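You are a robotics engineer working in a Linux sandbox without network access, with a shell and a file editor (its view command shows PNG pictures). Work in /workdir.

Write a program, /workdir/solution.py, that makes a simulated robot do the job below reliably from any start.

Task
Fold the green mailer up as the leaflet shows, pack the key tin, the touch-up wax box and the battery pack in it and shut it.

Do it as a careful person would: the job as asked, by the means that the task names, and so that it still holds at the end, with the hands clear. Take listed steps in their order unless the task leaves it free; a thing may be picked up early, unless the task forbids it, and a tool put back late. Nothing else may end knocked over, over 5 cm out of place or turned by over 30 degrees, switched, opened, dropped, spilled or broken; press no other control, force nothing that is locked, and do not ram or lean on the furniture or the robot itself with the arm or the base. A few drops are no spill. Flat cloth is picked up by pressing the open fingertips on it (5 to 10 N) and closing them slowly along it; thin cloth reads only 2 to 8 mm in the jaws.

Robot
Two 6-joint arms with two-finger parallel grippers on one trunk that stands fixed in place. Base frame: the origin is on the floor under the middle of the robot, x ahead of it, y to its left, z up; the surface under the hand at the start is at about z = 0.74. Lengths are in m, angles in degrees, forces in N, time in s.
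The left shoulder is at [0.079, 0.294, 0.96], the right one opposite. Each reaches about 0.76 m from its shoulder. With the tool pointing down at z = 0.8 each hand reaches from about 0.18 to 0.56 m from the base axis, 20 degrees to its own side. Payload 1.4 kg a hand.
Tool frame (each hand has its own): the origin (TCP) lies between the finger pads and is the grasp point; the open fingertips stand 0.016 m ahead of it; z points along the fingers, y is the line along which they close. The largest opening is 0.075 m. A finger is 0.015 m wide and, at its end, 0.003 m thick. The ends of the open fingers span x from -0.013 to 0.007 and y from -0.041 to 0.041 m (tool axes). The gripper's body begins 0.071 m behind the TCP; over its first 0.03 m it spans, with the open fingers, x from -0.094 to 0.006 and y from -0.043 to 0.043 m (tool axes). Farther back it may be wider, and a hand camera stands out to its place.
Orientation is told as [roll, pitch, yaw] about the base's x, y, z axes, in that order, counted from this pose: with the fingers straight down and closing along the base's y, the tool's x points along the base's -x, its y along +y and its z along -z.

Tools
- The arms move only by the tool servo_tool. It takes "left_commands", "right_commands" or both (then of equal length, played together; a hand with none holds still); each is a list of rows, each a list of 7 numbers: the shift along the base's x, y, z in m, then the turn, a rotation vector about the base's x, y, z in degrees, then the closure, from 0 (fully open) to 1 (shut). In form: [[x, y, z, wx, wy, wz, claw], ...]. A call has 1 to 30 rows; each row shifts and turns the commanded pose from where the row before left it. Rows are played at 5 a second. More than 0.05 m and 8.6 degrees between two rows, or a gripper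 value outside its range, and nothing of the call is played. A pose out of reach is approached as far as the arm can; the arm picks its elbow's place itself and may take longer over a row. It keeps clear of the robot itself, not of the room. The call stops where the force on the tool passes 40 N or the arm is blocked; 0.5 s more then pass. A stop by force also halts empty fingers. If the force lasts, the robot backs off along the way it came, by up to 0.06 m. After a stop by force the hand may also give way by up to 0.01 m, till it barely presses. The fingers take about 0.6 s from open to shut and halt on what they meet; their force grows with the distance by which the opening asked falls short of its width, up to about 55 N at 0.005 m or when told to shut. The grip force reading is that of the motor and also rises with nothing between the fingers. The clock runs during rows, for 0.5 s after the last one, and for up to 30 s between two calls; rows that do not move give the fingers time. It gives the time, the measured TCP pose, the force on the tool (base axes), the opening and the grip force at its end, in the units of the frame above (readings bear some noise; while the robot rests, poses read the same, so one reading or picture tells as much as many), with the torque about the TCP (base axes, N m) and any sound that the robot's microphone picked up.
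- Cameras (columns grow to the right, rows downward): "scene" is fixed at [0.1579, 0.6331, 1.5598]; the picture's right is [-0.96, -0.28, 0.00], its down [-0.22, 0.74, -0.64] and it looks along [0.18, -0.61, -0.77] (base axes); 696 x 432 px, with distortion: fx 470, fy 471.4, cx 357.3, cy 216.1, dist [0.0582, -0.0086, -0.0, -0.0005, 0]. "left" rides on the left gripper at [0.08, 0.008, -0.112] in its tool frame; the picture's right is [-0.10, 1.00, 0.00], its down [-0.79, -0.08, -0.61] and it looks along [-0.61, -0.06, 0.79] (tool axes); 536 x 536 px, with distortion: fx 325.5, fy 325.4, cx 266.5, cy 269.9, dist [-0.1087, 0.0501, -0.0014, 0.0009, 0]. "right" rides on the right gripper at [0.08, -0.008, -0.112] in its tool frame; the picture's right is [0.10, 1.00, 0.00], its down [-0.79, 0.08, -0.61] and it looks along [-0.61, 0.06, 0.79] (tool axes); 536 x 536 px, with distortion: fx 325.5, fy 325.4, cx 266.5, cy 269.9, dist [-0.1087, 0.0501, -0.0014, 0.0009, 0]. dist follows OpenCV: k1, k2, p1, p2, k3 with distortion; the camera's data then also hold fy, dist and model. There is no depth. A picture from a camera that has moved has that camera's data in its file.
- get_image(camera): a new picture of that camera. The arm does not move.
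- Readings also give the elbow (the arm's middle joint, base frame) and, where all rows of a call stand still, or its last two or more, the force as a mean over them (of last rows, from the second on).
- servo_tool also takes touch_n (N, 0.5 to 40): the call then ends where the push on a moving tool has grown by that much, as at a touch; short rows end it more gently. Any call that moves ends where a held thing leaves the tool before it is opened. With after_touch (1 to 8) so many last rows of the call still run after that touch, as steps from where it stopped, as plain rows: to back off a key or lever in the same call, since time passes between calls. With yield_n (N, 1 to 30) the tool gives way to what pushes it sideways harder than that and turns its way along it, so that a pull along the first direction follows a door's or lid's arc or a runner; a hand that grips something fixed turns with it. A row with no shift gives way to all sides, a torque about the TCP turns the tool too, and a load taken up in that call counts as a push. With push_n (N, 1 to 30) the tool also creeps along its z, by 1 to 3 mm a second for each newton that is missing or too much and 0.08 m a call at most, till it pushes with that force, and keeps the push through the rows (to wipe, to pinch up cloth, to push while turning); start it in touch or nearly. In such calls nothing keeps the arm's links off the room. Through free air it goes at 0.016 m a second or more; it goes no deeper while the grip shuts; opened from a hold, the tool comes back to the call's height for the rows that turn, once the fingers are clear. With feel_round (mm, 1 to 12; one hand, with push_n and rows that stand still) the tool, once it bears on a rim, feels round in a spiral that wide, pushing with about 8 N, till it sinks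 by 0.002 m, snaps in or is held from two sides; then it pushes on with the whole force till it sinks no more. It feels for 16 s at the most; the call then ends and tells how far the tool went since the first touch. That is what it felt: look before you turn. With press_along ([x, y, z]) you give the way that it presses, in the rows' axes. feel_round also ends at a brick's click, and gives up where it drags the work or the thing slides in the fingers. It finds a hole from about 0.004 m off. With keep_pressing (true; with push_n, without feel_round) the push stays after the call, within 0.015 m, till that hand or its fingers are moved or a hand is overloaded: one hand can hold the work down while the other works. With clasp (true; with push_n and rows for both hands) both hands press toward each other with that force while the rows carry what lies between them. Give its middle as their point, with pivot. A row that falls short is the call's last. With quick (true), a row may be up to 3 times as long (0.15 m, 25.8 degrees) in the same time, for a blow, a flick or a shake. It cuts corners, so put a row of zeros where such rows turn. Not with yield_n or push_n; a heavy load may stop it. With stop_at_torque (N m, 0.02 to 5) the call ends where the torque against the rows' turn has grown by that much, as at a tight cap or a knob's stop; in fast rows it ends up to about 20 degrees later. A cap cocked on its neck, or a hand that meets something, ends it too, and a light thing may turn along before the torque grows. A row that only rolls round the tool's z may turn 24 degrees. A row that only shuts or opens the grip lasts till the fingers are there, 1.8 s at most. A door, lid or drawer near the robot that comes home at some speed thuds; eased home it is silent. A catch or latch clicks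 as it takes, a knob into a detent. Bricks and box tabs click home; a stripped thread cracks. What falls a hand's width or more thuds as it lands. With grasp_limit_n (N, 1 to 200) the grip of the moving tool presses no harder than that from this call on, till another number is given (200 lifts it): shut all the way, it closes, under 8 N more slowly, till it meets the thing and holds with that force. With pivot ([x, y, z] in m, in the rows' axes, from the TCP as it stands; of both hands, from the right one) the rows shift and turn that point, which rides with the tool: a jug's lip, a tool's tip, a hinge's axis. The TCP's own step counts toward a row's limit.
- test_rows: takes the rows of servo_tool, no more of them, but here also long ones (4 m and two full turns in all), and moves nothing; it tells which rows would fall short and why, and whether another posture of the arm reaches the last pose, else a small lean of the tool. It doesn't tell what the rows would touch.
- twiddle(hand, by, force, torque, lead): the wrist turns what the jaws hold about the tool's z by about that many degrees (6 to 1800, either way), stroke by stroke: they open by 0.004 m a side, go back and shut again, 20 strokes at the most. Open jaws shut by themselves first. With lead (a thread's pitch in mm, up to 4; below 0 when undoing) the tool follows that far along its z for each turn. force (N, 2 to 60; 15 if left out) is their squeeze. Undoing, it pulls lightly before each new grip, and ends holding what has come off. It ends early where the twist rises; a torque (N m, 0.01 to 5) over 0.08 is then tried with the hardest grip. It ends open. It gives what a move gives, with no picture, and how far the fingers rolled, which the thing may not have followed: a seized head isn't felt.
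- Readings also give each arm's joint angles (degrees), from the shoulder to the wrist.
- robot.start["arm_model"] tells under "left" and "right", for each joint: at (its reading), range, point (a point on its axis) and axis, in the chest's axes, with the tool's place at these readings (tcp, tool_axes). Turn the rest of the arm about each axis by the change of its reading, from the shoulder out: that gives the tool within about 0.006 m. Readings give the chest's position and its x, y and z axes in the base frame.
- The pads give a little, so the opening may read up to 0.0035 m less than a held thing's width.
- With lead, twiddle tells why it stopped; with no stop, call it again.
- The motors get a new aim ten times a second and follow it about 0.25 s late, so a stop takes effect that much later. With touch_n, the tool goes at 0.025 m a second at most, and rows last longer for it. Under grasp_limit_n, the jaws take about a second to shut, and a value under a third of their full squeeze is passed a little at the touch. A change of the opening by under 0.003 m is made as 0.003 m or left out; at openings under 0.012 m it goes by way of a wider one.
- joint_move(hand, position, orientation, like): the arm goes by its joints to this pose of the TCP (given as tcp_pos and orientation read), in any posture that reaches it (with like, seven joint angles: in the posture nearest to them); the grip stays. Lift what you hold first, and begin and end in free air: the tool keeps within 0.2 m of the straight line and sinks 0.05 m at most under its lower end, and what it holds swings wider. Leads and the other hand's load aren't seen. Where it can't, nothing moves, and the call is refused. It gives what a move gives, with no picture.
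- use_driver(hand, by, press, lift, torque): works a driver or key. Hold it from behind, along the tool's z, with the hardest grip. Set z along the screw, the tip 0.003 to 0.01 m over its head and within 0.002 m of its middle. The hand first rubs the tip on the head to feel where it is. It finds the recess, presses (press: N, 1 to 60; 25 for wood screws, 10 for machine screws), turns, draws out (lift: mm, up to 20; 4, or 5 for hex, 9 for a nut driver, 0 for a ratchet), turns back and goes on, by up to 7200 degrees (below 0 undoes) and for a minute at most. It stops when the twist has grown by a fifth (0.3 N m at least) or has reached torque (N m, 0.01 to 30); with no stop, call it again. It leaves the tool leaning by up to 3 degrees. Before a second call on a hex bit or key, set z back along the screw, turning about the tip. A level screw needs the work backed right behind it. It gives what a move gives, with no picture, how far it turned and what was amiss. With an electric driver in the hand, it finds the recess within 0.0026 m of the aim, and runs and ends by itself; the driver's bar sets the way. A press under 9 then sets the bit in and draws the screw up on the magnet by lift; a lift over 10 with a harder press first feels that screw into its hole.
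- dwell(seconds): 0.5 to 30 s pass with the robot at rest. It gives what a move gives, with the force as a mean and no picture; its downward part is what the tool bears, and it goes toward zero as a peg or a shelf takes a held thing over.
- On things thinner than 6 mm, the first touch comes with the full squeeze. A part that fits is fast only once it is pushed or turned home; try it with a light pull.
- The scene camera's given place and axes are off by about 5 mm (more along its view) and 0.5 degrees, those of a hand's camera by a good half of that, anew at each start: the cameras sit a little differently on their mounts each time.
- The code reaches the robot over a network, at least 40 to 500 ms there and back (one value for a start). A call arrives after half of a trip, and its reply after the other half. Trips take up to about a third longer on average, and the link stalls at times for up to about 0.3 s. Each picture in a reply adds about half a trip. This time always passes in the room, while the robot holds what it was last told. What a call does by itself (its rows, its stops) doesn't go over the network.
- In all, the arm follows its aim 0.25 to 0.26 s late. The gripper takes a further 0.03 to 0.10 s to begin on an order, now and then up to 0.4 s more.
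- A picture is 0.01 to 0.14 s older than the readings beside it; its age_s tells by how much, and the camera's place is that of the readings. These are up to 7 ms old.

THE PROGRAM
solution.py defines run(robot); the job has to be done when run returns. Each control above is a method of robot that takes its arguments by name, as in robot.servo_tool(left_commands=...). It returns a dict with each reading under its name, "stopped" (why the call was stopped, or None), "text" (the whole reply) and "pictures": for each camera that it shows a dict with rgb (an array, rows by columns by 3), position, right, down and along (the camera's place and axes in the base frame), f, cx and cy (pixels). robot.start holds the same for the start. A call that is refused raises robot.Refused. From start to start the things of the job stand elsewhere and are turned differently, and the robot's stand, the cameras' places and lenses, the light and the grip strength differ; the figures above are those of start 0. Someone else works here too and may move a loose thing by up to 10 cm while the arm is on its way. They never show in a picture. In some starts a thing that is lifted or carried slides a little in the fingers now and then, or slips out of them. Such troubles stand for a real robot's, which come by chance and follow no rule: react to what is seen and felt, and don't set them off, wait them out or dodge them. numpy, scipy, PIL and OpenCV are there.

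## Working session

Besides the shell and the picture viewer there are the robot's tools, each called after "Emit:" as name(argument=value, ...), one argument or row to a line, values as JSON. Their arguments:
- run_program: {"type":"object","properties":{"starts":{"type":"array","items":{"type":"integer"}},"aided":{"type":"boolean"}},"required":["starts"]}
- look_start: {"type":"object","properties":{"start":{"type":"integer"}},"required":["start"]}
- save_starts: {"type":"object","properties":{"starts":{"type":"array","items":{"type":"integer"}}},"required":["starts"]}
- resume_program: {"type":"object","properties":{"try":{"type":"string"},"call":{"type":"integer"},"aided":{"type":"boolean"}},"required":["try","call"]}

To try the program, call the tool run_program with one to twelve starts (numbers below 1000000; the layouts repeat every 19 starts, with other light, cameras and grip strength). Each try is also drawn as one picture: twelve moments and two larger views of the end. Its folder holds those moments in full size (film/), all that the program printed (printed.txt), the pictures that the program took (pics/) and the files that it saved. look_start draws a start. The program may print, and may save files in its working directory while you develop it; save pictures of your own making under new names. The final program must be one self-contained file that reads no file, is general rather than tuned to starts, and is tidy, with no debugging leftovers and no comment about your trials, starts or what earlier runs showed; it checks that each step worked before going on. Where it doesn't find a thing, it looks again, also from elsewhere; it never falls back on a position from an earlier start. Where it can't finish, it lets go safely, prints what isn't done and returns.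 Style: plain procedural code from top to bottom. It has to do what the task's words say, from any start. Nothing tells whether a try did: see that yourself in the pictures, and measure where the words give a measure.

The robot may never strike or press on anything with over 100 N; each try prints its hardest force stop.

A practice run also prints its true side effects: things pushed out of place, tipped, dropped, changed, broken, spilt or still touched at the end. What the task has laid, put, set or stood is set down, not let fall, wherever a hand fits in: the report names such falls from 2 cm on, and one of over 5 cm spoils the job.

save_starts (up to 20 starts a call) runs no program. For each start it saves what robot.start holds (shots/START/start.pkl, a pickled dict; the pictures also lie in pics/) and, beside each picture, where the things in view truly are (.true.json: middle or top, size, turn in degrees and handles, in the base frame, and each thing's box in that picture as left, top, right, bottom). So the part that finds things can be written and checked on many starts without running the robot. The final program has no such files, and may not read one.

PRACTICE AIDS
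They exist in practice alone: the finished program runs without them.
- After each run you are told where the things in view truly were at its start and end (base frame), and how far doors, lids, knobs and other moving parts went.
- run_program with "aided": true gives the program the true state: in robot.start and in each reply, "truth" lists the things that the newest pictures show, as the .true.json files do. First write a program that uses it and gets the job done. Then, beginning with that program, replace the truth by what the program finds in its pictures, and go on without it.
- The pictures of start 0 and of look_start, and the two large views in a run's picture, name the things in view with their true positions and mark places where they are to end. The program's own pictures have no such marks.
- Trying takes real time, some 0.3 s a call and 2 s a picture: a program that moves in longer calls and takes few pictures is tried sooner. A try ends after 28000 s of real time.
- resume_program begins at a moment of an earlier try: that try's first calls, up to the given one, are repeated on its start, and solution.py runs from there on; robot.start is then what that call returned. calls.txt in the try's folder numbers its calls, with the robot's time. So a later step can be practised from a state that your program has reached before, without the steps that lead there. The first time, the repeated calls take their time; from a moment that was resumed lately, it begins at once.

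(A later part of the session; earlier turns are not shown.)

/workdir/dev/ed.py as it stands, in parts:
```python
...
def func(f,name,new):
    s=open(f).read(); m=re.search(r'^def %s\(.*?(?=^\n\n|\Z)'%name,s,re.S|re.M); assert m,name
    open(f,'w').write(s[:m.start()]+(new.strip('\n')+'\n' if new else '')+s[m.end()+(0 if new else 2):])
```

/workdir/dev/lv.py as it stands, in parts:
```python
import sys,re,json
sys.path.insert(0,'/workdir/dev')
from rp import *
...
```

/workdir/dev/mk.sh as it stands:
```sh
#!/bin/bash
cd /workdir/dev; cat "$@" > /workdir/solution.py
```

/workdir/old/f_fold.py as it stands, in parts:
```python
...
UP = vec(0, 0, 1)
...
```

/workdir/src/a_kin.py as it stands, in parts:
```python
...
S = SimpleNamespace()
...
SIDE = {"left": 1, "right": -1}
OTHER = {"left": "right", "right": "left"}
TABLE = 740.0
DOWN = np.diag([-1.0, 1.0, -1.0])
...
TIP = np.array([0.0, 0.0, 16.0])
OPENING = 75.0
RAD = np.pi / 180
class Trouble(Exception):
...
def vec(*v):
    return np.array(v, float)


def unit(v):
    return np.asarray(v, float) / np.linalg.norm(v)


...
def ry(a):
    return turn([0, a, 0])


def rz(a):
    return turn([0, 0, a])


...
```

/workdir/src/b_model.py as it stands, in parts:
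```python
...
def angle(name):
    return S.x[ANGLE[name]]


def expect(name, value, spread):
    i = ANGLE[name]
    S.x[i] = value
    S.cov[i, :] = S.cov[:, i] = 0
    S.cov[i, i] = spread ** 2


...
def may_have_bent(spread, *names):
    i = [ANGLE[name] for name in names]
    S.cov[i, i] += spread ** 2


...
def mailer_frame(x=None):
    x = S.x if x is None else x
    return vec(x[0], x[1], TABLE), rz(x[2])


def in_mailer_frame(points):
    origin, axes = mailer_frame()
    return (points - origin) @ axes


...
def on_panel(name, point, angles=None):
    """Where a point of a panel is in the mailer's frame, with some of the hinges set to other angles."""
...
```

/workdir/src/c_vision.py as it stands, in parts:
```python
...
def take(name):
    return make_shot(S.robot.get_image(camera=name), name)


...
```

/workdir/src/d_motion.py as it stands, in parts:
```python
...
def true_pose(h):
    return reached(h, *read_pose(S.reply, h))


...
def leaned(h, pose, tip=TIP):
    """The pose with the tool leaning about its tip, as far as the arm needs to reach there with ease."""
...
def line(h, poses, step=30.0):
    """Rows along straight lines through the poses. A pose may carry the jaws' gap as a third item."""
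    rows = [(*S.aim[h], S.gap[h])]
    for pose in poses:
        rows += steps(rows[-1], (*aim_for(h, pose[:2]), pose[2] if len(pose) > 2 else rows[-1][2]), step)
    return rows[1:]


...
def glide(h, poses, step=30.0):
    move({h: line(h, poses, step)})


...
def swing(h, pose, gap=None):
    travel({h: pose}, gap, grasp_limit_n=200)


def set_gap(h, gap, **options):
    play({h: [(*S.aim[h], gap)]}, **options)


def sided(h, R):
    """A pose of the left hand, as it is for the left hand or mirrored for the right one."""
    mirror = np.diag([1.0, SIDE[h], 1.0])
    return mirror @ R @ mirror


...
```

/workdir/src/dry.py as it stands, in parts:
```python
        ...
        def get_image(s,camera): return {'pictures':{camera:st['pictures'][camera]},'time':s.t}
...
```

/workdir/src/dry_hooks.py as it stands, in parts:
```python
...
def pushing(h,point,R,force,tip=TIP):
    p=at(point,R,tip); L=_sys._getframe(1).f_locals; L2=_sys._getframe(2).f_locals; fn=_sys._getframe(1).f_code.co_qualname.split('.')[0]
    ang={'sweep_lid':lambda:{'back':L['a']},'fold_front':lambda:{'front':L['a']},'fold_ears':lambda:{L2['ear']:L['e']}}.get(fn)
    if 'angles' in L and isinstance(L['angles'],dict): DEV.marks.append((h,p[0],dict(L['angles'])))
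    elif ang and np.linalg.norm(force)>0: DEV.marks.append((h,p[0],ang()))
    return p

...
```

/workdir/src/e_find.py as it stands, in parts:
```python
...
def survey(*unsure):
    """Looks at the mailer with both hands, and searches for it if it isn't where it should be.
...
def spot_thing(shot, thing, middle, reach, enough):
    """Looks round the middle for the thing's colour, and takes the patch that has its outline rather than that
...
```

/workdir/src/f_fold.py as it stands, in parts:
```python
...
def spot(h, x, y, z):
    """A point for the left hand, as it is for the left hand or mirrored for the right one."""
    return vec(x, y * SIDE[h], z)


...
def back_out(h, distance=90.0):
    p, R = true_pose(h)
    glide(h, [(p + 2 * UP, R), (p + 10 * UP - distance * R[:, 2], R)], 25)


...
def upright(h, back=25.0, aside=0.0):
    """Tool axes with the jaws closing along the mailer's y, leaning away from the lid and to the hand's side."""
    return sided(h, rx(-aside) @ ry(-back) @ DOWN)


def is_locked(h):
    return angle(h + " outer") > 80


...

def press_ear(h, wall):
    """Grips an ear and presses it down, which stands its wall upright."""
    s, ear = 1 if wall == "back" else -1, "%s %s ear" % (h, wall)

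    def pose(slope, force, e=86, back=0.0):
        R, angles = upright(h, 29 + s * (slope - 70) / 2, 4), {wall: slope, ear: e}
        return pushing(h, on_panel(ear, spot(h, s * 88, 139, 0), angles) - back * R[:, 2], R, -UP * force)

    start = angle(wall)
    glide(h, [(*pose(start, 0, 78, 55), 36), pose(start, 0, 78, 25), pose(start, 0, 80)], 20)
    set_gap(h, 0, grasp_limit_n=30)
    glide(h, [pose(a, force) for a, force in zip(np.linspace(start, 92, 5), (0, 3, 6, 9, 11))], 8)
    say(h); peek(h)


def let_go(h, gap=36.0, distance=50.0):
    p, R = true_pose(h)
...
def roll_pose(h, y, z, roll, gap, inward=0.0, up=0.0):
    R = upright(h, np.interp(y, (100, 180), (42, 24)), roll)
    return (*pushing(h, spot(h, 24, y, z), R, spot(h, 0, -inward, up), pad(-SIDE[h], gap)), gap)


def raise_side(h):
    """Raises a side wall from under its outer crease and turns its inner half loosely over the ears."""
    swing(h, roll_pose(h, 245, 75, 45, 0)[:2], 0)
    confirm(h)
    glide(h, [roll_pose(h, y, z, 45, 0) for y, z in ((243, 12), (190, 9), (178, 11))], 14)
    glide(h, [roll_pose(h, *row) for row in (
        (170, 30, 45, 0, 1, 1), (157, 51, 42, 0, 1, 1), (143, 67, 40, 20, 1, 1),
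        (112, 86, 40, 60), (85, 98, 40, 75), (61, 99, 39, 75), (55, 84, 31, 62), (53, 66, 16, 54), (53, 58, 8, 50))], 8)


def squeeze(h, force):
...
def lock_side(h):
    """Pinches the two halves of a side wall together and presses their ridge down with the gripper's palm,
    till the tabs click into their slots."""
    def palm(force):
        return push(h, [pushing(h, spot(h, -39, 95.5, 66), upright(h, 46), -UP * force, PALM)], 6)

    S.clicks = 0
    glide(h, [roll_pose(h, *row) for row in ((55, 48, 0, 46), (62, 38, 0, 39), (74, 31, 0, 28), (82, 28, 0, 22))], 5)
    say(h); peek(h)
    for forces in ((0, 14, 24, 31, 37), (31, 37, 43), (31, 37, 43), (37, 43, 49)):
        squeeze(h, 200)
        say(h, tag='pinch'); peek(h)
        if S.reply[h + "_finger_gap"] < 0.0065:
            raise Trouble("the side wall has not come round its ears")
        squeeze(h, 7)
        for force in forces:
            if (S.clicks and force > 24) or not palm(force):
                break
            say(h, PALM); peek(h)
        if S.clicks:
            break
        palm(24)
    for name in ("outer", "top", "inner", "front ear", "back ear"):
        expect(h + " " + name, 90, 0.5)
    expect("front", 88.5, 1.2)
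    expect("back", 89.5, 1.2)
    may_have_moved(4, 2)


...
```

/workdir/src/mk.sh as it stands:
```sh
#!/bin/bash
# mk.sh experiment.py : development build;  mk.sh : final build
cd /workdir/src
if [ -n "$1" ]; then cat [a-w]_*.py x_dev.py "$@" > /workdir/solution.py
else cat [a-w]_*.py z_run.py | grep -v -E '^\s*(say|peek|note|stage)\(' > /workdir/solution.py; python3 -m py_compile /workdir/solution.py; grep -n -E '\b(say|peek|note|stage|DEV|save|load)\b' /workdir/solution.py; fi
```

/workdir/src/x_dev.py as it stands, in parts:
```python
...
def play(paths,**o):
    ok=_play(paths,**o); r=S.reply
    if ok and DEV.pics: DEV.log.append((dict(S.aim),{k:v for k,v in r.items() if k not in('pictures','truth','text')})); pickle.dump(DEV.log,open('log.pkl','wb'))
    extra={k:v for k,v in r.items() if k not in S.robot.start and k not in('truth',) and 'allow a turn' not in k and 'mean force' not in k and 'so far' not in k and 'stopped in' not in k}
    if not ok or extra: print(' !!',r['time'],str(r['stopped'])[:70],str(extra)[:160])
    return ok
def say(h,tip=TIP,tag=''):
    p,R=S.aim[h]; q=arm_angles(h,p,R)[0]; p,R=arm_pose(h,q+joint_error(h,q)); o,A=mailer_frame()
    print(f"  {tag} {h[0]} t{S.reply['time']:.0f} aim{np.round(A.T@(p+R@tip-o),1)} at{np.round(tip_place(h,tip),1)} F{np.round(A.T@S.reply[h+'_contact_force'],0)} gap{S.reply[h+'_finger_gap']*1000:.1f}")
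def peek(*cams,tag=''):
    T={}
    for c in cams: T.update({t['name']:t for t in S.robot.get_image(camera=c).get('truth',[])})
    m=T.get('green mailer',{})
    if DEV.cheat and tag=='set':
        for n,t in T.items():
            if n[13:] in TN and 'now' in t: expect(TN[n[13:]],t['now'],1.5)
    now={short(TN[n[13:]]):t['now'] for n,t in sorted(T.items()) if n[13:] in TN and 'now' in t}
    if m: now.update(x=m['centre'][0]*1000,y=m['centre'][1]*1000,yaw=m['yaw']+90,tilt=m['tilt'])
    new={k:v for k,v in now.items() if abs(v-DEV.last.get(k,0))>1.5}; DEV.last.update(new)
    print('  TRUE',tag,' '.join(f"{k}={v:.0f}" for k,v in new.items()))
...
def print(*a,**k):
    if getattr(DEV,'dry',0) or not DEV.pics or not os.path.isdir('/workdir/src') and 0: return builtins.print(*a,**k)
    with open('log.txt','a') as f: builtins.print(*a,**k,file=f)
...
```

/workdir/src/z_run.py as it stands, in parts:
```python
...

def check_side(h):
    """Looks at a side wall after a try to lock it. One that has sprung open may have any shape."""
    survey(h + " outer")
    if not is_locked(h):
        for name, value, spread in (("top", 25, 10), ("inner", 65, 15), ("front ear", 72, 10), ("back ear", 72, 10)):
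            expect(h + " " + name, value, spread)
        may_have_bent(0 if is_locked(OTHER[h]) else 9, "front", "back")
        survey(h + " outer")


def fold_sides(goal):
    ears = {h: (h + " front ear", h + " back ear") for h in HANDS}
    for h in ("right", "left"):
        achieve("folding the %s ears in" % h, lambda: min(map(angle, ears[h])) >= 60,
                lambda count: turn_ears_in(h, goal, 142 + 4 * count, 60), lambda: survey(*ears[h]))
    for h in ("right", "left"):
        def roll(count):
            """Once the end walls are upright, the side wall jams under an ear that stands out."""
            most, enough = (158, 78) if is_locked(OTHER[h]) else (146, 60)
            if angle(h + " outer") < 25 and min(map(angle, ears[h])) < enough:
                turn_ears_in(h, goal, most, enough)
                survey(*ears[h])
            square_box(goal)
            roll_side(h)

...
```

View /workdir/v/a.png

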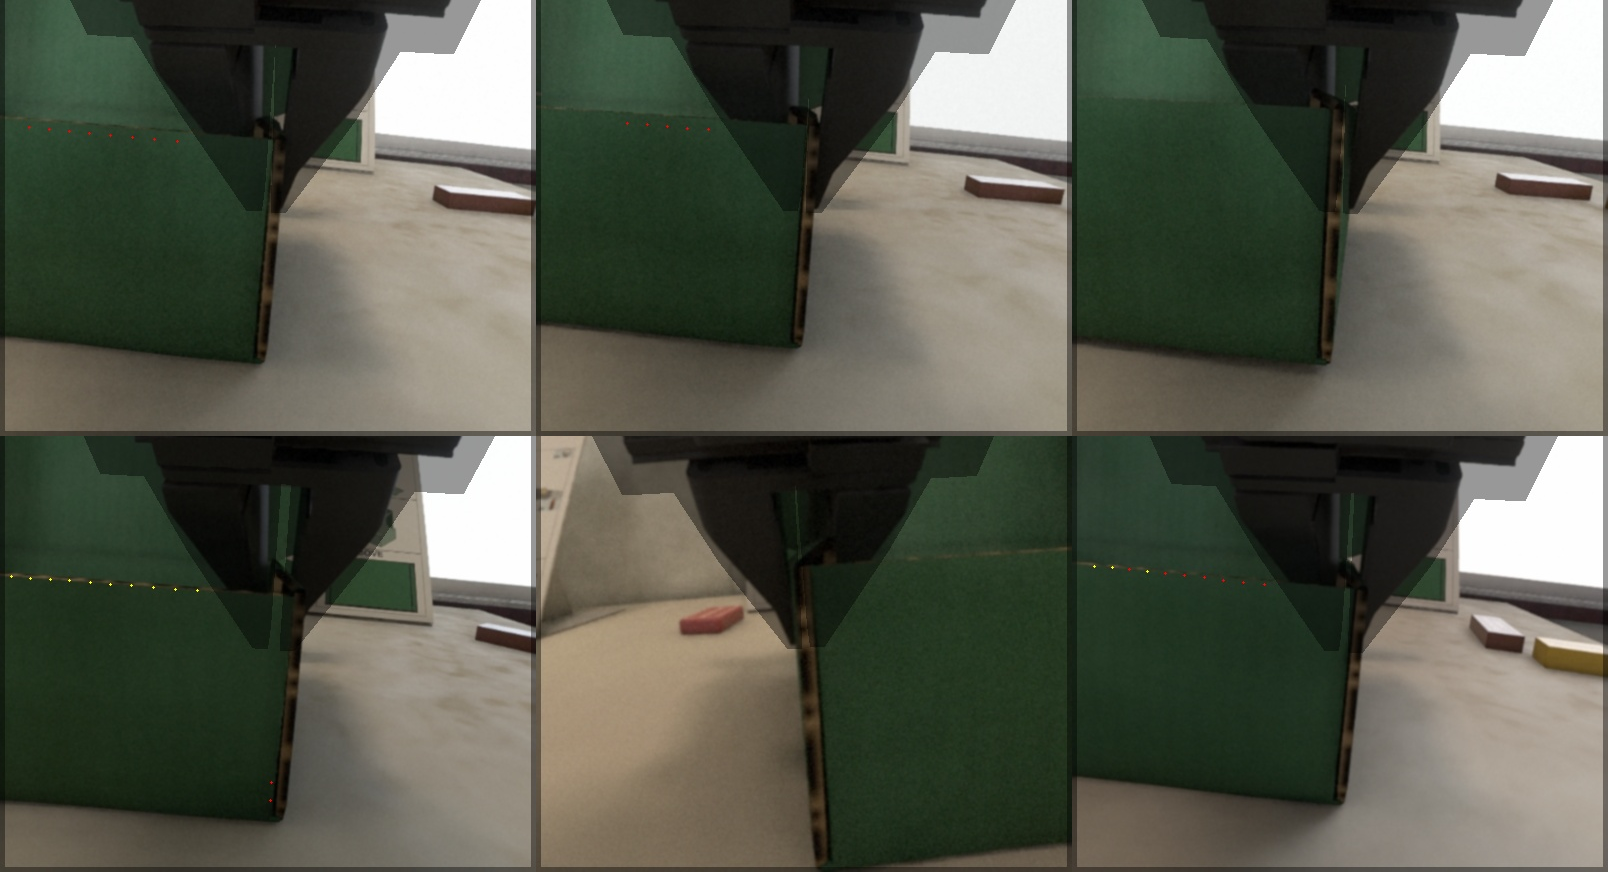

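```bash
cd /workdir; cat > /tmp/e1.py <<'EOF'
import sys; sys.path.insert(0,'/workdir/dev'); from ed import *
func('f_fold.py','press_ear','''
def press_ear(h, wall):
    """Grips an ear and presses it down, which stands its wall upright. The jaws follow the ear's own direction,
    or they would turn the whole box."""
    s, ear = 1 if wall == "back" else -1, "%s %s ear" % (h, wall)

    def pose(slope, force, back=0.0):
        R, angles = sided(h, rz(-11 * s)) @ upright(h, 29 + s * (slope - 70) / 2, 4), {wall: slope, ear: 79}
        return pushing(h, on_panel(ear, spot(h, s * 88, 139, 0), angles) - back * R[:, 2], R, -UP * force)

    start = angle(wall)
    glide(h, [(*pose(start, 0, 55), 36), pose(start, 0, 25), pose(start, 0)], 20)
    set_gap(h, 0, grasp_limit_n=30)
    glide(h, [pose(a, force) for a, force in zip(np.linspace(start, 92, 5), (0, 3, 6, 9, 11))], 8)
    say(h); peek(h)
''')
sub('f_fold.py','spot(h, 24, y, z), R, spot(h, 0, -inward, up)','spot(h, 18, y, z), R, spot(h, 0, -inward, up)')
sub('f_fold.py','spot(h, -39, 95.5, 66)','spot(h, -45, 95.5, 66)')
sub('f_fold.py','''    S.clicks = 0
    glide(h, [roll_pose''','''    glide(h, [roll_pose''')
sub('f_fold.py','''        palm(24)
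    for name in ("outer", "top", "inner", "front ear", "back ear"):
        expect(h + " " + name, 90, 0.5)
    expect("front", 88.5, 1.2)
    expect("back", 89.5, 1.2)
''','''        palm(24)
''')
sub('f_fold.py','''(53, 58, 8, 50))], 8)
''','''(53, 58, 8, 50))], 8)
    expect(h + " outer", 50, 10)
''')
func('z_run.py','check_side','''
def check_side(h):
    """Looks at a side wall after a try to lock it, for the shape that the click suggests and else for the other.
    One that has sprung open may have any shape."""
    for locked in (S.clicks > 0, S.clicks == 0):
        if locked:
            for name in ("outer", "top", "inner", "front ear", "back ear"):
                expect(h + " " + name, 90, 0.5)
            expect("front", 88.5, 1.2)
            expect("back", 89.5, 1.2)
        else:
            for name, value, spread in (("outer", min(angle(h + " outer"), 50), 10), ("top", 28, 10), ("inner", 68, 15),
                                        ("front ear", 76, 10), ("back ear", 76, 10)):
                expect(h + " " + name, value, spread)
            may_have_bent(0 if is_locked(OTHER[h]) else 9, "front", "back")
        survey(h + " outer")
        if is_locked(h) == locked:
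            break
''')
sub('z_run.py','''            most, enough = (158, 78) if is_locked(OTHER[h]) else (146, 60)
''','''            S.clicks = 0
            most, enough = (158, 78) if is_locked(OTHER[h]) else (146, 60)
''')
sub('x_dev.py',"for c in cams: T.update({t['name']:t for t in S.robot.get_image(camera=c).get('truth',[])})",
 "for c in cams:\n        r=S.robot.get_image(camera=c); T.update({t['name']:t for t in r.get('truth',[])}); k=str(r.get('heard')).count('click'); S.clicks+=k\n        if k: print(' !! peek click')")
EOF
python3 /tmp/e1.py; grep -n -A22 "^def look_closely\|^def pull_closer\|^def carry" src/g_pack.py | head -90; grep -n -A22 "^def pick" src/g_pack.py
```

```text
42:def look_closely(h, thing):
43-    """Corrects a thing's place from the hand over it. Tells how far it lay from where it was taken to be."""
44-    before = thing.place
45-    if not spot_thing(take(h), thing, before, 130, 0.45):
46-        raise Trouble("the %s is not where it was" % thing.name)
47-    thing.place[2] = before[2] + (thing.place[2] - before[2] + 90) % 180 - 90
48-    return np.linalg.norm(thing.place - before)
49-
50-
51:def pull_closer(h, thing):
52-    """Draws a thing that can't be gripped where it lies toward an easier place, under the shut fingers."""
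53-    way = vec(S.x[0] + 120, S.x[1] + 260 * SIDE[h], 0) - vec(*thing.place[:2], 0)
54-    way = unit(way + [-1, 0, 0]) * 65
55-    R = rz(np.arctan2(thing.place[1] - 300 * SIDE[h], thing.place[0] - 60) / RAD) @ ry(-10) @ DOWN
56-    top = lambda: vec(*thing.place[:2], TABLE + thing.size[2] + 1)
57-    R = leaned(h, (top() - R @ TIP, R))[1]
58-    swing(h, (top() - R @ [0, 0, 120], R), OPENING)
59-    look_closely(h, thing)
60-    origin, axes = mailer_frame()
61-    glide(h, [(top() + 15 * UP - R @ [0, 0, 35], R, 0)] + [
62-        pushing(h, in_mailer_frame(top() + k * way), axes.T @ R, (pull * unit(way) - force * UP) @ axes)
63-        for k, pull, force in ((0, 0, 0), (0, 0, 5), (0, 0, 10), (0.1, 3, 10), (1, 3, 10))], 10)
64-    say(h)
65-    back_out(h)
66-    thing.place = thing.place + 0.8 * way
67-    set_gap(h, OPENING)
68-    look_closely(h, thing)
69-
70-
71-def pick(h, thing, leans):
72-    """Takes a thing across its width and lifts it clear of the others. Gives the hand's lean."""
73-    for _ in range(6):
--
94:def carry(h, rows):
95-    """Moves with a thing in the jaws, and checks that it is still there."""
96-    thing, done = S.carried, play({h: rows})
97-    if abs(S.reply[h + "_finger_gap"] * 1000 + 1 - thing.size[1]) > 5:
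98-        length, width, height = thing.ways_to_lie[0]
99-        thing.ways_to_lie[1:] = (length, height, width), (width, height, length)
100-        thing.place[:2], S.carried = true_pose(h)[0][:2], None
101-        raise Trouble("the %s is not held" % thing.name)
102-    if not done:
103-        raise Trouble("the hand was stopped with the %s" % thing.name)
104-
105-
106-def release(h):
107-    set_gap(h, S.carried.size[1] + 6)
108-    S.carried = None
109-
110-
111-def in_the_way(size, places, route, margin=0):
112-    """Which places of a thing the blank touches on its route, or the hands at their work on it."""
113-    points = footprint(vec(*size) + 2 * margin, places)
114-    hit = np.zeros(points.shape[:2], bool)
115-    for start, end in zip(route, route[1:]):
116-        for place in np.linspace(start, end, 8):
71:def pick(h, thing, leans):
72-    """Takes a thing across its width and lifts it clear of the others. Gives the hand's lean."""
73-    for _ in range(6):
74-        room, half_turn, lean = best_grip(h, thing.place, thing.size, leans)
75-        if room < 3:
76-            pull_closer(h, thing)
77-            continue
78-        thing.place[2] += half_turn
79-        p, R = grip_pose(thing.place, thing.size, lean)
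80-        swing(h, (p + 80 * UP, R), OPENING)
81-        if look_closely(h, thing) < 12:
82-            break
83-    else:
84-        raise Trouble("the %s can't be gripped where it lies" % thing.name)
85-    p, R = grip_pose(thing.place, thing.size, lean)
86-    glide(h, [(p + 30 * UP, R, min(thing.size[1] + 30, OPENING)), (p, R)], 15)
87-    set_gap(h, 0, grasp_limit_n=25)
88-    say(h)
89-    S.carried = thing
90-    carry(h, line(h, [(p + 40 * UP, R)], 15))
91-    return lean
92-
93-
```

```bash
cd /workdir; cat > /tmp/e2.py <<'EOF'
import sys; sys.path.insert(0,'/workdir/dev'); from ed import *
func('g_pack.py','look_closely','''
def may_have_tipped(thing):
    length, width, height = thing.ways_to_lie[0]
    thing.ways_to_lie[1:] = (length, height, width), (width, height, length)


def look_closely(h, thing):
    """Corrects a thing's place from the hand over it. Tells how far it lay from where it was taken to be."""
    before, shot = thing.place, take(h)
    if not spot_thing(shot, thing, before, 130, 0.45):
        may_have_tipped(thing)
        if not spot_thing(shot, thing, before, 130, 0.45):
            raise Trouble("the %s is not where it was" % thing.name)
    thing.place[2] = before[2] + (thing.place[2] - before[2] + 90) % 180 - 90
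    return np.linalg.norm(thing.place - before)
''')
func('g_pack.py','pull_closer','''
def pull_closer(h, thing):
    """Draws a thing that can't be gripped where it lies toward an easier place, under the shut fingers.
    They press on its far half, since it would tip over its near edge otherwise."""
    way = unit(vec(S.x[0] + 119, S.x[1] + 260 * SIDE[h], 0) - vec(*thing.place[:2], 0))

    def top(pulled=0.0):
        return vec(*thing.place[:2], TABLE + thing.size[2] + 1) + (pulled - 14) * way

    R = rz(np.arctan2(thing.place[1] - 300 * SIDE[h], thing.place[0] - 60) / RAD) @ ry(-10) @ DOWN
    R = leaned(h, (top() - R @ TIP, R))[1]
    swing(h, (top() - R @ [0, 0, 120], R), OPENING)
    look_closely(h, thing)
    axes = mailer_frame()[1]
    glide(h, [(top() + 15 * UP - R @ [0, 0, 35], R, 0)] + [
        pushing(h, in_mailer_frame(top(pulled)), axes.T @ R, (pull * way - force * UP) @ axes)
        for pulled, pull, force in ((0, 0, 0), (0, 0, 5), (0, 0, 10), (6, 3, 10), (65, 3, 10))], 10)
    say(h)
    back_out(h)
    thing.place = thing.place + 52 * way
    set_gap(h, OPENING)
    look_closely(h, thing)
''')
sub('g_pack.py','''    S.carried = thing
    carry(h, line(h, [(p + 40 * UP, R)], 15))
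''','''    S.carried = thing
    check_held(h)
    carry(h, line(h, [(p + 40 * UP, R)], 15))
''')
func('g_pack.py','carry','''
def check_held(h):
    thing = S.carried
    if abs(S.reply[h + "_finger_gap"] * 1000 + 1 - thing.size[1]) > 5:
        may_have_tipped(thing)
        thing.place[:2], S.carried = true_pose(h)[0][:2], None
        raise Trouble("the %s is not held" % thing.name)


def carry(h, rows):
    """Moves with a thing in the jaws, and checks that it is still there."""
    done = play({h: rows})
    check_held(h)
    if not done:
        raise Trouble("the hand was stopped with the %s" % S.carried.name)
''')
EOF
python3 /tmp/e2.py; cd src; ./mk.sh z_run.py; cat dall.sh; time ./dall.sh 2>&1 | cut -c1-200 | tail -45
```

```text
#!/bin/bash
( python3 dry.py 0,1,2,3,4,5,6,7,8,9 "$@" > /tmp/d1.txt 2>&1 & python3 dry.py 10,11,12,13,14,15,16,17,18 "$@" > /tmp/d2.txt 2>&1; wait )
cat /tmp/d1.txt /tmp/d2.txt | grep -v "^   " | cut -c1-200 | tr '\n' ';' | sed 's/;\([0-9][0-9]* \)/\n\1/g; s/DRY //g; s/\.//g; s/  */ /g; s/\[ /[/g; s/ dry ok//g; s/aside //g' | cut -c1-260; echo
0 131 61;making room for the blank: the touch-up wax box is not held;making room for the blank: the touch-up wax box is not held;making room for the blank: the touch-up wax box is not held;making room
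1 137 61;making room for the blank: the battery pack is not held;making room for the blank: the battery pack is not held;making room for the blank: the battery pack is not held;making room for the bla
2 126 61;making room for the blank: the key tin is not held;making room for the blank: the key tin is not held;making room for the blank: the key tin is not held;making room for the blank: the key tin
3 141 61;making room for the blank: the touch-up wax box is not held;making room for the blank: the touch-up wax box is not held;making room for the blank: the touch-up wax box is not held;making room
4 132 61;making room for the blank: the key tin is not held;making room for the blank: the key tin is not held;making room for the blank: the key tin is not held;making room for the blank: the key tin
5 146 61;making room for the blank: the key tin is not held;making room for the blank: the key tin is not held;making room for the blank: the key tin is not held;making room for the blank: the key tin
6 438 191;packing the key tin: the key tin is not held;packing the key tin: the key tin is not held;packing the key tin: the key tin is not held;packing the key tin: the key tin is not held;Not done: 
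7 132 61;making room for the blank: the key tin is not held;making room for the blank: the key tin is not held;making room for the blank: the key tin is not held;making room for the blank: the key tin
8 146 61;making room for the blank: the key tin is not held;making room for the blank: the key tin is not held;making room for the blank: the key tin is not held;making room for the blank: the key tin
9 467 200;packing the key tin: the key tin is not held;packing the key tin: the key tin is not held;packing the key tin: the key tin is not held;packing the key tin: the key tin is not held;Not done: 
10 141 61;making room for the blank: the key tin is not held;making room for the blank: the key tin is not held;making room for the blank: the key tin is not held;making room for the blank: the key ti
11 541 240;making room for the blank: the touch-up wax box is not held;making room for the blank: the touch-up wax box is not held;making room for the blank: the battery pack is not held;making room f
12 134 61;making room for the blank: the key tin is not held;making room for the blank: the key tin is not held;making room for the blank: the key tin is not held;making room for the blank: the key ti
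13 500 217;pull key [701 202 -72] [666 241 -72];pull key [666 241 -72] [631 279 -72];pull key [631 279 -72] [596 318 -72];making room for the blank: the key tin is not held;packing the key tin: the ke
14 136 61;making room for the blank: the battery pack is not held;making room for the blank: the battery pack is not held;making room for the blank: the battery pack is not held;making room for the bl
15 439 191;packing the key tin: the key tin is not held;packing the key tin: the key tin is not held;packing the key tin: the key tin is not held;packing the key tin: the key tin is not held;Not done:
16 153 61;making room for the blank: the key tin is not held;making room for the blank: the key tin is not held;making room for the blank: the key tin is not held;making room for the blank: the key ti
17 116 61;making room for the blank: the battery pack is not held;making room for the blank: the battery pack is not held;making room for the blank: the battery pack is not held;making room for the bl
18 137 61;making room for the blank: the touch-up wax box is not held;making room for the blank: the touch-up wax box is not held;making room for the blank: the touch-up wax box is not held;making roo

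real	0m40.313s
user	1m18.657s
sys	0m0.561s
```

```bash
cd /workdir/src; cat dry.py
```

```text
"""kinematic dry run of solution.py with clearance log.  dry.py START [-c] [-v]"""
import sys,pickle,json,os,runpy,io,contextlib,traceback,numpy as np
from scipy.spatial import cKDTree,ConvexHull
from scipy.spatial.transform import Rotation
LOW={}
def main(n,coll,verbose):
    os.makedirs('/tmp/dry',exist_ok=True); os.chdir('/tmp/dry')
    g=runpy.run_path('/workdir/solution.py')['run'].__globals__; S=g['S']; H=g['HANDS']; g['DEV'].pics=False; g['DEV'].dry=True
    st=pickle.load(open(f'/workdir/shots/{n}/start.pkl','rb')); T={}
    for c in ['scene','left','right']:
        for t in json.load(open(f'/workdir/shots/{n}/pics/000_{c}.true.json'))['things']: T[t['name']]=t
    g['DEV'].T=T; m=T['green mailer']; log={}; snaps={}
    def bx(x,y,z,d=9):
        G=np.stack(np.meshgrid(*[np.linspace(a,b,max(2,int(abs(b-a)/d)+1)) for a,b in (x,y,z)],indexing='ij'),-1)
        k=np.ones(G.shape[:3],bool); k[1:-1,1:-1,1:-1]=False; return G[k]
    def local(h,gap):
        out={}
        for s,nm in((1,'f+'),(-1,'f-')):
            P=[]
            for z in np.r_[np.arange(16,-20,-3.),np.arange(-20,-72,-5.)]:
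                x0=np.interp(-z,[-16,40,66],[-6,-50,-94]); t=np.interp(-z,[-16,0,45,66],[2.5,6,22,22])
                for x in np.linspace(x0,6,max(3,int((6-x0)/7))): P+=[(x,s*gap/2,z),(x,s*(gap/2+t*np.interp(x,[-94,-20],[.5,1])),z)]
            out[nm]=np.array(P)
        a=np.radians(np.arange(0,360,20)); s=g['SIDE'][h]
        out['body']=np.vstack([bx((-94,6),(-45,45),(-101,-71))]+[np.c_[-44+31*np.cos(a),31*np.sin(a),a*0+z] for z in range(-105,-200,-12)])
        out['cam']=np.vstack([bx((76,102),(-13+8*s,13+8*s),(-134,-108)),bx((-14,80),(-6,6),(-130,-118))])
        return out
    cache={}
    def cloud(h,p,R,gap):
        k=(h,round(gap/2)); cache.setdefault(k,None)
        if cache[k] is None: cache[k]=local(h,2*k[1])
        C={a:b@R.T+p for a,b in cache[k].items()}; q=g['arm_angles'](h,p,R)[0]; _,_,P,ax=g['arm_chain'](h,q); w=p-R@[44,0,166.3]; tb=g['tube']
        C['wrist']=np.vstack([tb(w-30*g['SIDE'][h]*ax[4],w+90*g['SIDE'][h]*ax[4],30),tb(w,P[3],34)]); C['fore']=np.vstack([tb(P[3],(P[2]+P[3])/2,38),tb(P[2],(P[2]+P[3])/2,40)]); return C
    def pd(P,V):
        E=np.roll(V,-1,0)-V; d=P[:,None,:2]-V
        t=np.clip((d*E).sum(-1)/(E*E).sum(-1),0,1); e=np.linalg.norm(d-t[...,None]*E,axis=-1).min(1)
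        z=np.abs(P[:,2])-1.4
        return np.where(g['inside'](P[:,:2],V),z,np.hypot(e,np.maximum(z,0)))
    def where():
        fs=[f for f in traceback.extract_stack() if f.filename.endswith('solution.py') and f.name not in('f','play','_play','move','push','travel','glide','swing','set_gap','run','<dictcomp>','slide','hop','press','hold')] or [f for f in traceback.extract_stack() if f.name=='run']
        return '>'.join(f.name for f in fs[:-1][-1:])+'>'+fs[-1].name+'['+fs[-1].line[:34]+']'
    class F:
        start=dict(st,truth=list(T.values())); t=0; calls=0; Refused=KeyboardInterrupt
        pose={h:g['read_pose'](st,h) for h in H}; gap={h:75. for h in H}
        def rep(s):
            r={k:v for k,v in st.items() if k!='pictures'}; r['time']=round(s.t,1); s.calls+=1; r['stopped']=None; r['text']=''
            for h in H:
                p,R=s.pose[h]; low=min((p+R@[x,y*s.gap[h]/2,16])[2] for x in(-6,6) for y in(-1,1))
                r[h+'_tcp_pos']=list((p+[0,0,max(0,741.5-low)])/1000); r[h+'_orientation']=list(Rotation.from_matrix(R@g['DOWN']).as_euler('xyz',degrees=True)); r[h+'_finger_gap']=max(s.gap[h],2.5,S.carried.size[1] if getattr(S,'carried',0) else 0)/1000; r[h+'_contact_force']=[0,0,20*(low<747.5)]
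            return r
        def servo_tool(s,**k):
            rows={h:np.array(k[h+'_commands']) for h in H if h+'_commands' in k}; tag=where(); L=log.setdefault(tag,{})
            for i in range(len(next(iter(rows.values())))):
                s.t+=.2
                for h,a in rows.items():
                    assert len(a)<=30 and np.linalg.norm(a[i,:3])<.05 and np.linalg.norm(a[i,3:6])<8.6
                    p,R=s.pose[h]; s.pose[h]=p+a[i,:3]*1000,g['turn'](a[i,3:6])@R; s.gap[h]=75*(1-a[i,6])
                    sp=g['arm_angles'](h,*s.pose[h])[1]
                    if sp<4: L[h[0]+' range']=min(L.get(h[0]+' range',99),sp)
                if not coll: continue
                C={h:cloud(h,*s.pose[h],s.gap[h]) for h in H}; x=S.x.copy()
                for h in rows:
                    P=np.vstack(list(C[h].values())); P=P[P[:,2]<740+34]-[x[0],x[1],740]
                    if len(P): LOW.setdefault(tag,[]).append(P)
                for h in H:
                    near=[(np.linalg.norm(p-s.pose[h][0]),k) for k,(hh,p,a) in enumerate(g['DEV'].marks) if hh==h]
                    if near and min(near)[0]<10 and any(w in tag for w in('sweep','fold_front','fold_ears','press_ear','wrap','shut','lower')):
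                        for nm,v in g['DEV'].marks[min(near)[1]][2].items(): x[g['ANGLE'][nm]]=v
                Fr=g['panel_frames'](x)
                def put(k,d,lim):
                    if d<lim:
                        if d<L.get(k,99)-.5: snaps[tag+' '+k]=(C,Fr)
                        L[k]=min(L.get(k,99),d)
                d,j=cKDTree(np.vstack(list(C['left'].values()))).query(np.vstack(list(C['right'].values())),distance_upper_bound=40); i2=d.argmin()
                if d[i2]<32:
                    nm=lambda h,i:np.repeat(list(C[h]),[len(v) for v in C[h].values()])[i]
                    put(f"l.{nm('left',j[i2])}~r.{nm('right',i2)}",d[i2],32)
                for h in rows:
                    for k2,P in C[h].items():
                        put(f'{h[0]}.{k2}/plate',np.hypot(np.maximum(P[:,0]-165,0),np.maximum(np.maximum(P[:,2]-845,800-P[:,2]),0)).min(),16)
                        if k2[0]!='f' or k2=='fore': put(f'{h[0]}.{k2}/table',P[:,2].min()-740,22)
                        if coll>1 or k2 not in('f+','f-'):
                            for nm,V in zip(g['NAMES'],g['OUTLINES']):
                                t,R=Fr[nm]; Q=(P-t)@R; Q=Q[np.abs(Q[:,2])<12]
                                if len(Q): put(f'{h[0]}.{k2}/{g["short"](nm)}',pd(Q,V).min(),8 if k2 not in('f+','f-') else 3)
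            s.t+=.7; return s.rep()
        def dwell(s,seconds): s.t+=seconds; return s.rep()
        def get_image(s,camera): return {'pictures':{camera:st['pictures'][camera]},'time':s.t}
    g['DEV'].quiet=True
    def track(shot,enough):
        if S.cov[g['ANGLE']['lid'],g['ANGLE']['lid']]>900: S.x[g['ANGLE']['lid']]=g['angle']('lid')
        if S.cov[g['ANGLE']['front'],g['ANGLE']['front']]>900 and g['angle']('front')>60: S.x[:3]+=eval(os.environ.get('OFF','-25,-10,-12'))
        S.cov=np.eye(62)*.1
        S.found=np.full(17,50); S.shown=np.full(17,55); return .9
    g['track']=track; g['match_mailer']=lambda *a:(np.array([m['centre'][0]*1000,m['centre'][1]*1000,m['yaw']+90]),1); g['find_fingertips']=lambda s:True; g['peek']=lambda *a,**k:None
    def spot_thing(shots,thing,*a):
        if thing.place is None: t=T[thing.name]; thing.place=np.array([t['centre'][0]*1000,t['centre'][1]*1000,t['yaw']])
        else: thing.place=thing.place.copy()
        return 1.
    g['spot_thing']=spot_thing
    ld=g['load']
    def load(robot,f,*a):
        ld(robot,f,*a); F.pose=dict(S.aim); F.gap=dict(S.gap); S.x[20:]=0; S.reply=robot.rep()
    g['load']=load
    if os.path.exists('/workdir/src/dry_hooks.py'): exec(open('/workdir/src/dry_hooks.py').read(),g)
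    f=F(); buf=io.StringIO()
    try:
        with contextlib.redirect_stdout(buf): g['run'](f)
        print(n,'dry ok',round(f.t),f.calls)
    except Exception as e:
        tb=traceback.extract_tb(e.__traceback__); print(n,repr(e),[(x.name,x.lineno) for x in tb if x.filename.endswith('solution.py')],tb[-1].line[:100])
    if verbose: print(buf.getvalue())
    else: print(''.join(l+'\n' for l in buf.getvalue().splitlines() if 'ot done' in l or ': ' in l or 'DRY' in l),end='')
    for tag,L in log.items():
        if L: print('  ',tag,' '.join(f'{k}:{v:.0f}' for k,v in L.items()))
    if '-l' in sys.argv:
        np.save('/tmp/low.npy',np.vstack([p for P in LOW.values() for p in P]))
        for tag,P in LOW.items():
            P=np.vstack(P); P=P[np.abs(P[:,1])>140]
            if len(P): print('LOW',tag,P.min(0).round(),P.max(0).round())
    want=[x[2:] for x in sys.argv if x.startswith('-p')]
    if want:
        import cv2,re; rows=[]
        for w in want:
            k=[k for k in snaps if re.search(w,k)][0]; C,Fr=snaps[k]; o,A=g['mailer_frame'](); views=[]
            for ax,c in (((1,0),(0,-10)),((0,2),(-10,140)),((1,2),(0,140))):
                im=np.full((330,480,3),255,np.uint8); sg=-1 if ax[0]==1 else 1
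                px=lambda P:np.rint(np.c_[240+sg*(((P-o)@A)[:,ax[0]]-c[0]),165-(((P-o)@A)[:,ax[1]]-c[1])]).astype(np.int32)
                for nm,V in zip(g['NAMES'],g['OUTLINES']): cv2.polylines(im,[px(Fr[nm][0]+V@Fr[nm][1][:,:2].T)],True,(0,150,0),1)
                for h in H:
                    for part,P in C[h].items():
                        for Q in ([P] if part not in('body','wrist') else [P[:-144],P[-144:]] if part=='body' else [P[:60],P[60:]]): cv2.polylines(im,[cv2.convexHull(px(Q))],True,(200,0,0) if h=='left' else (0,0,200),1)
                cv2.putText(im,k[-40:] if not views else 'XYZ'[ax[0]]+'XYZ'[ax[1]],(3,12),0,.45,(0,0,0)); views.append(im)
            rows.append(np.hstack(views))
        cv2.imwrite('/workdir/v/a.png',np.vstack(rows))
a=sys.argv[1:]
for n in (range(19) if a[0]=='all' else map(int,a[0].split(','))): main(n,2 if '-f' in a else '-c' in a,'-v' in a)
```

```bash
cd /workdir; cat > /tmp/e3.py <<'EOF'
import sys; sys.path.insert(0,'/workdir/dev'); from ed import *
sub('g_pack.py','''    set_gap(h, 0, grasp_limit_n=25)
    say(h)
    S.carried = thing
''','''    S.carried = thing
    set_gap(h, 0, grasp_limit_n=25)
    say(h)
''')
EOF
python3 /tmp/e3.py; cd src; ./mk.sh z_run.py; time ./dall.sh 2>&1 | cut -c1-200 | tail -45; python3 dry.py 6 -c | grep -E "side|ear" | cut -c1-220
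```

```text
0 626 304;tou [475 -162 -1] [516 -162 0];bat [265 -217 80] [484 -226 0]
1 645 310;bat [559 -300 115] [556 -328 0];pull tou [633 -272 -86] [584 -255 -86];pull tou [584 -255 -86] [535 -238 -86];tou [633 -272 -86] [532 -240 0]
2 602 296;key [283 321 159] [356 358 0];bat [311 -276 158] [356 -306 0]
3 627 303;tou [478 -200 99] [516 -224 0];key [537 262 -125] [540 264 0]
4 629 304;key [389 256 -6] [492 296 0];bat [558 -108 126] [500 -288 0]
5 637 305;key [561 175 -81] [548 216 0];tou [254 -253 150] [484 -312 0]
6 595 287;key [649 240 -57] [548 238 0]
7 624 304;key [444 263 -27] [492 296 0];bat [281 -386 176] [356 -376 0]
8 623 302;key [437 300 98] [492 326 0];tou [473 -161 15] [524 -162 0]
9 608 288
10 630 305;key [493 276 50] [508 280 0];tou [393 -243 -107] [396 -312 0]
11 627 304;tou [592 -139 19] [548 -216 0];bat [508 -135 75] [508 -280 0]
12 625 303;key [425 297 59] [428 352 0];bat [340 -290 -138] [540 -272 0]
13 648 307;pull key [701 202 -72] [666 241 -72];pull key [666 241 -72] [631 279 -72];pull key [631 279 -72] [596 318 -72];key [701 202 -72] [548 334 0]
14 626 302;bat [332 -146 -42] [516 -202 0];tou [583 -169 126] [420 -178 0]
15 577 277
16 645 308;key [462 174 67] [508 216 0];pull tou [586 -296 82] [544 -265 82];tou [586 -296 82] [548 -264 0]
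17 618 296;bat [334 -269 -168] [484 -228 0]
18 622 303;tou [470 -107 175] [516 -138 0];bat [427 -229 -115] [428 -282 0];

DRY aside key [649. 240. -57.] [548. 238.   0.]
   <lambda>>turn_ears_in[hold(OTHER[h], spot(h, 0, -40, 0),] r.body/Rfe:8
   turn_ears_in>fold_ears[glide(h, [pose(start, 0, slope, 75] r.body/Rwin:4
   turn_ears_in>fold_ears[glide(h, [pose(e, np.interp(e - st] r.body/Rwin:6 l.body/Lwin:5
   turn_ears_in>back_out[glide(h, [(p + 2 * UP, R), (p + 10] r.body/Rtop:8
   roll_side>back_out[glide(h, [(p + 2 * UP, R), (p + 10] l.wrist~r.wrist:25
   roll_side>press_ear[glide(h, [pose(a, force) for a, fo] l.body/Lwin:8
   roll_side>let_go[glide(h, [(p, R), (p, R, gap), (p,] r.body/Rfe:2 r.body/Rinn:2 r.body/lid:5 r.body/Rwin:3 r.wrist/flap:4 r.body/flap:2 l.body/Lfe:5 l.body/Linn:2
   roll_side>lock_side[glide(h, [roll_pose(h, *row) for r] r.body/Rinn:8 l.body/Linn:7
   roll_side>lock_side[squeeze(h, 200)] r.body/Rinn:8 l.body/Linn:7
   roll_side>lock_side[squeeze(h, 7)] r.body/Rinn:8 l.body/Linn:7
   lock_side>palm[return push(h, [pushing(h, spot(h,] r.body/Rinn:2 r.body/Rfe:2 l.body/Linn:2 l.body/Lfe:5
   roll>turn_ears_in[hold(OTHER[h], spot(h, 0, -40, 0),] r.body/Rout:7 r.body/Rtop:6
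   roll_side>hold_side[swing(h, side_grip(h, above=80), 4] r.body/flap:1
   roll_side>hold_side[glide(h, [side_grip(h, above=55), ] r.body/flap:2 r.body/lid:5 r.body/Rwin:3 r.wrist/flap:4
   roll_side>hold_side[set_gap(h, 0, grasp_limit_n=40)] r.body/lid:6 r.body/Rwin:3 r.wrist/flap:4
   roll_side>hold_side[glide(h, [side_grip(h, force) for ] r.body/lid:6 r.body/Rwin:3 r.wrist/flap:4
   set_aside>carry[done = play({h: rows})] l.cam/table:20
   set_aside>release[set_gap(h, S.carried.size[1] + 6)] l.cam/table:20
real	1m28.733s
user	2m43.960s
sys	0m1.093s
```

```bash
cd /workdir/src; cat dry_hooks.py; grep -n "DONE folding the left ears" ../runs/074_start15[36]/log.txt ../runs/074_start16[039]/log.txt ../runs/073_start1{16,36,47}/log.txt
```

```text
import sys as _sys
DEV.marks=[]
def pushing(h,point,R,force,tip=TIP):
    p=at(point,R,tip); L=_sys._getframe(1).f_locals; L2=_sys._getframe(2).f_locals; fn=_sys._getframe(1).f_code.co_qualname.split('.')[0]
    ang={'sweep_lid':lambda:{'back':L['a']},'fold_front':lambda:{'front':L['a']},'fold_ears':lambda:{L2['ear']:L['e']}}.get(fn)
    if 'angles' in L and isinstance(L['angles'],dict): DEV.marks.append((h,p[0],dict(L['angles'])))
    elif ang and np.linalg.norm(force)>0: DEV.marks.append((h,p[0],ang()))
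    return p

if os.environ.get('SOFT'):
    def aim_for(h,pose):
        sp=arm_angles(h,*pose)[1]
        if sp<4:
            import traceback; k='>'.join(f.name for f in traceback.extract_stack() if f.filename.endswith('solution.py') and f.name not in('run','line','arc','glide','swing','slide'))+' '+h[0]
            DEV.reach[k]=min(DEV.reach.get(k,9),round(sp))
        return arm_pose(h,arm_angles(h,*pose)[0])
    DEV.reach={}
    import atexit; atexit.register(lambda:print('   REACH',DEV.reach))

_sa,_pc,_sb=set_aside,pull_closer,slide_blank
def set_aside(t,*a):
    p=t.place.copy(); _sa(t,*a); print('DRY aside',t.name[:3],p.round(),t.place.round())
def pull_closer(h,t):
    p=t.place.copy(); _pc(h,t); print('DRY pull',t.name[:3],p.round(),t.place.round())
_ft=find_table
def find_table(shots): _ft(shots[-3:])
_say=say
def squeeze(h,force): set_gap(h,0); S.reply[h+'_finger_gap']=.009; S.clicks=2*(force<20 and 0)
_push=push
def push(h,poses,step):
    r=_push(h,poses,step)
    if _sys._getframe(1).f_code.co_name=='palm' and _sys._getframe(1).f_locals['force']>30: S.clicks=2
    return r

_pl=press_lid
def press_lid(h): _pl(h); S.pressed_home=True
../runs/074_start153/log.txt:121:== DONE folding the left ears in t 394.3 call 218
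../runs/074_start156/log.txt:131:== DONE folding the left ears in t 420.9 call 237
../runs/074_start160/log.txt:149:== DONE folding the left ears in t 450.9 call 252
../runs/074_start163/log.txt:142:== DONE folding the left ears in t 404.2 call 226
../runs/074_start169/log.txt:174:== DONE folding the left ears in t 443.9 call 260
../runs/073_start116/log.txt:140:== DONE folding the left ears in t 467.8 call 270
../runs/073_start136/log.txt:151:== DONE folding the left ears in t 390.9 call 248
../runs/073_start147/log.txt:134:== DONE folding the left ears in t 378.1 call 222
```

```bash
cd /workdir/old/src_075; cat [a-w]_*.py x_dev.py z_run.py > /workdir/solution.py; cd /workdir/src; python3 dry.py 6 -c | grep -E "roll_side" | cut -c1-220; ./mk.sh z_run.py; python3 dry.py 6 -c "-phold_side.*r.body/flap" | grep -c .
```

```text
   roll_side>back_out[glide(h, [(p + 2 * UP, R), (p + 10] l.wrist~r.wrist:22
   roll_side>let_go[glide(h, [(p, R), (p, R, gap), (p,] r.body/Rfe:5 r.body/Rout:2 r.body/Rtop:0 r.body/Rinn:3 r.body/lid:5 r.body/Rwin:3 r.wrist/flap:4 r.body/flap:2 l.body/Lfe:5 l.body/Lout:2 l.body/Ltop:0 l.body/Linn:
   roll_side>hold_side[swing(h, side_grip(h, above=80), 4] r.body/flap:1
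   roll_side>hold_side[glide(h, [side_grip(h, above=55), ] r.body/flap:2 r.body/lid:5 r.body/Rwin:3 r.wrist/flap:4
   roll_side>hold_side[set_gap(h, 0, grasp_limit_n=40)] r.body/lid:6 r.body/Rwin:3 r.wrist/flap:4
   roll_side>hold_side[glide(h, [side_grip(h, force) for ] r.body/lid:6 r.body/Rwin:3 r.wrist/flap:4
41
```

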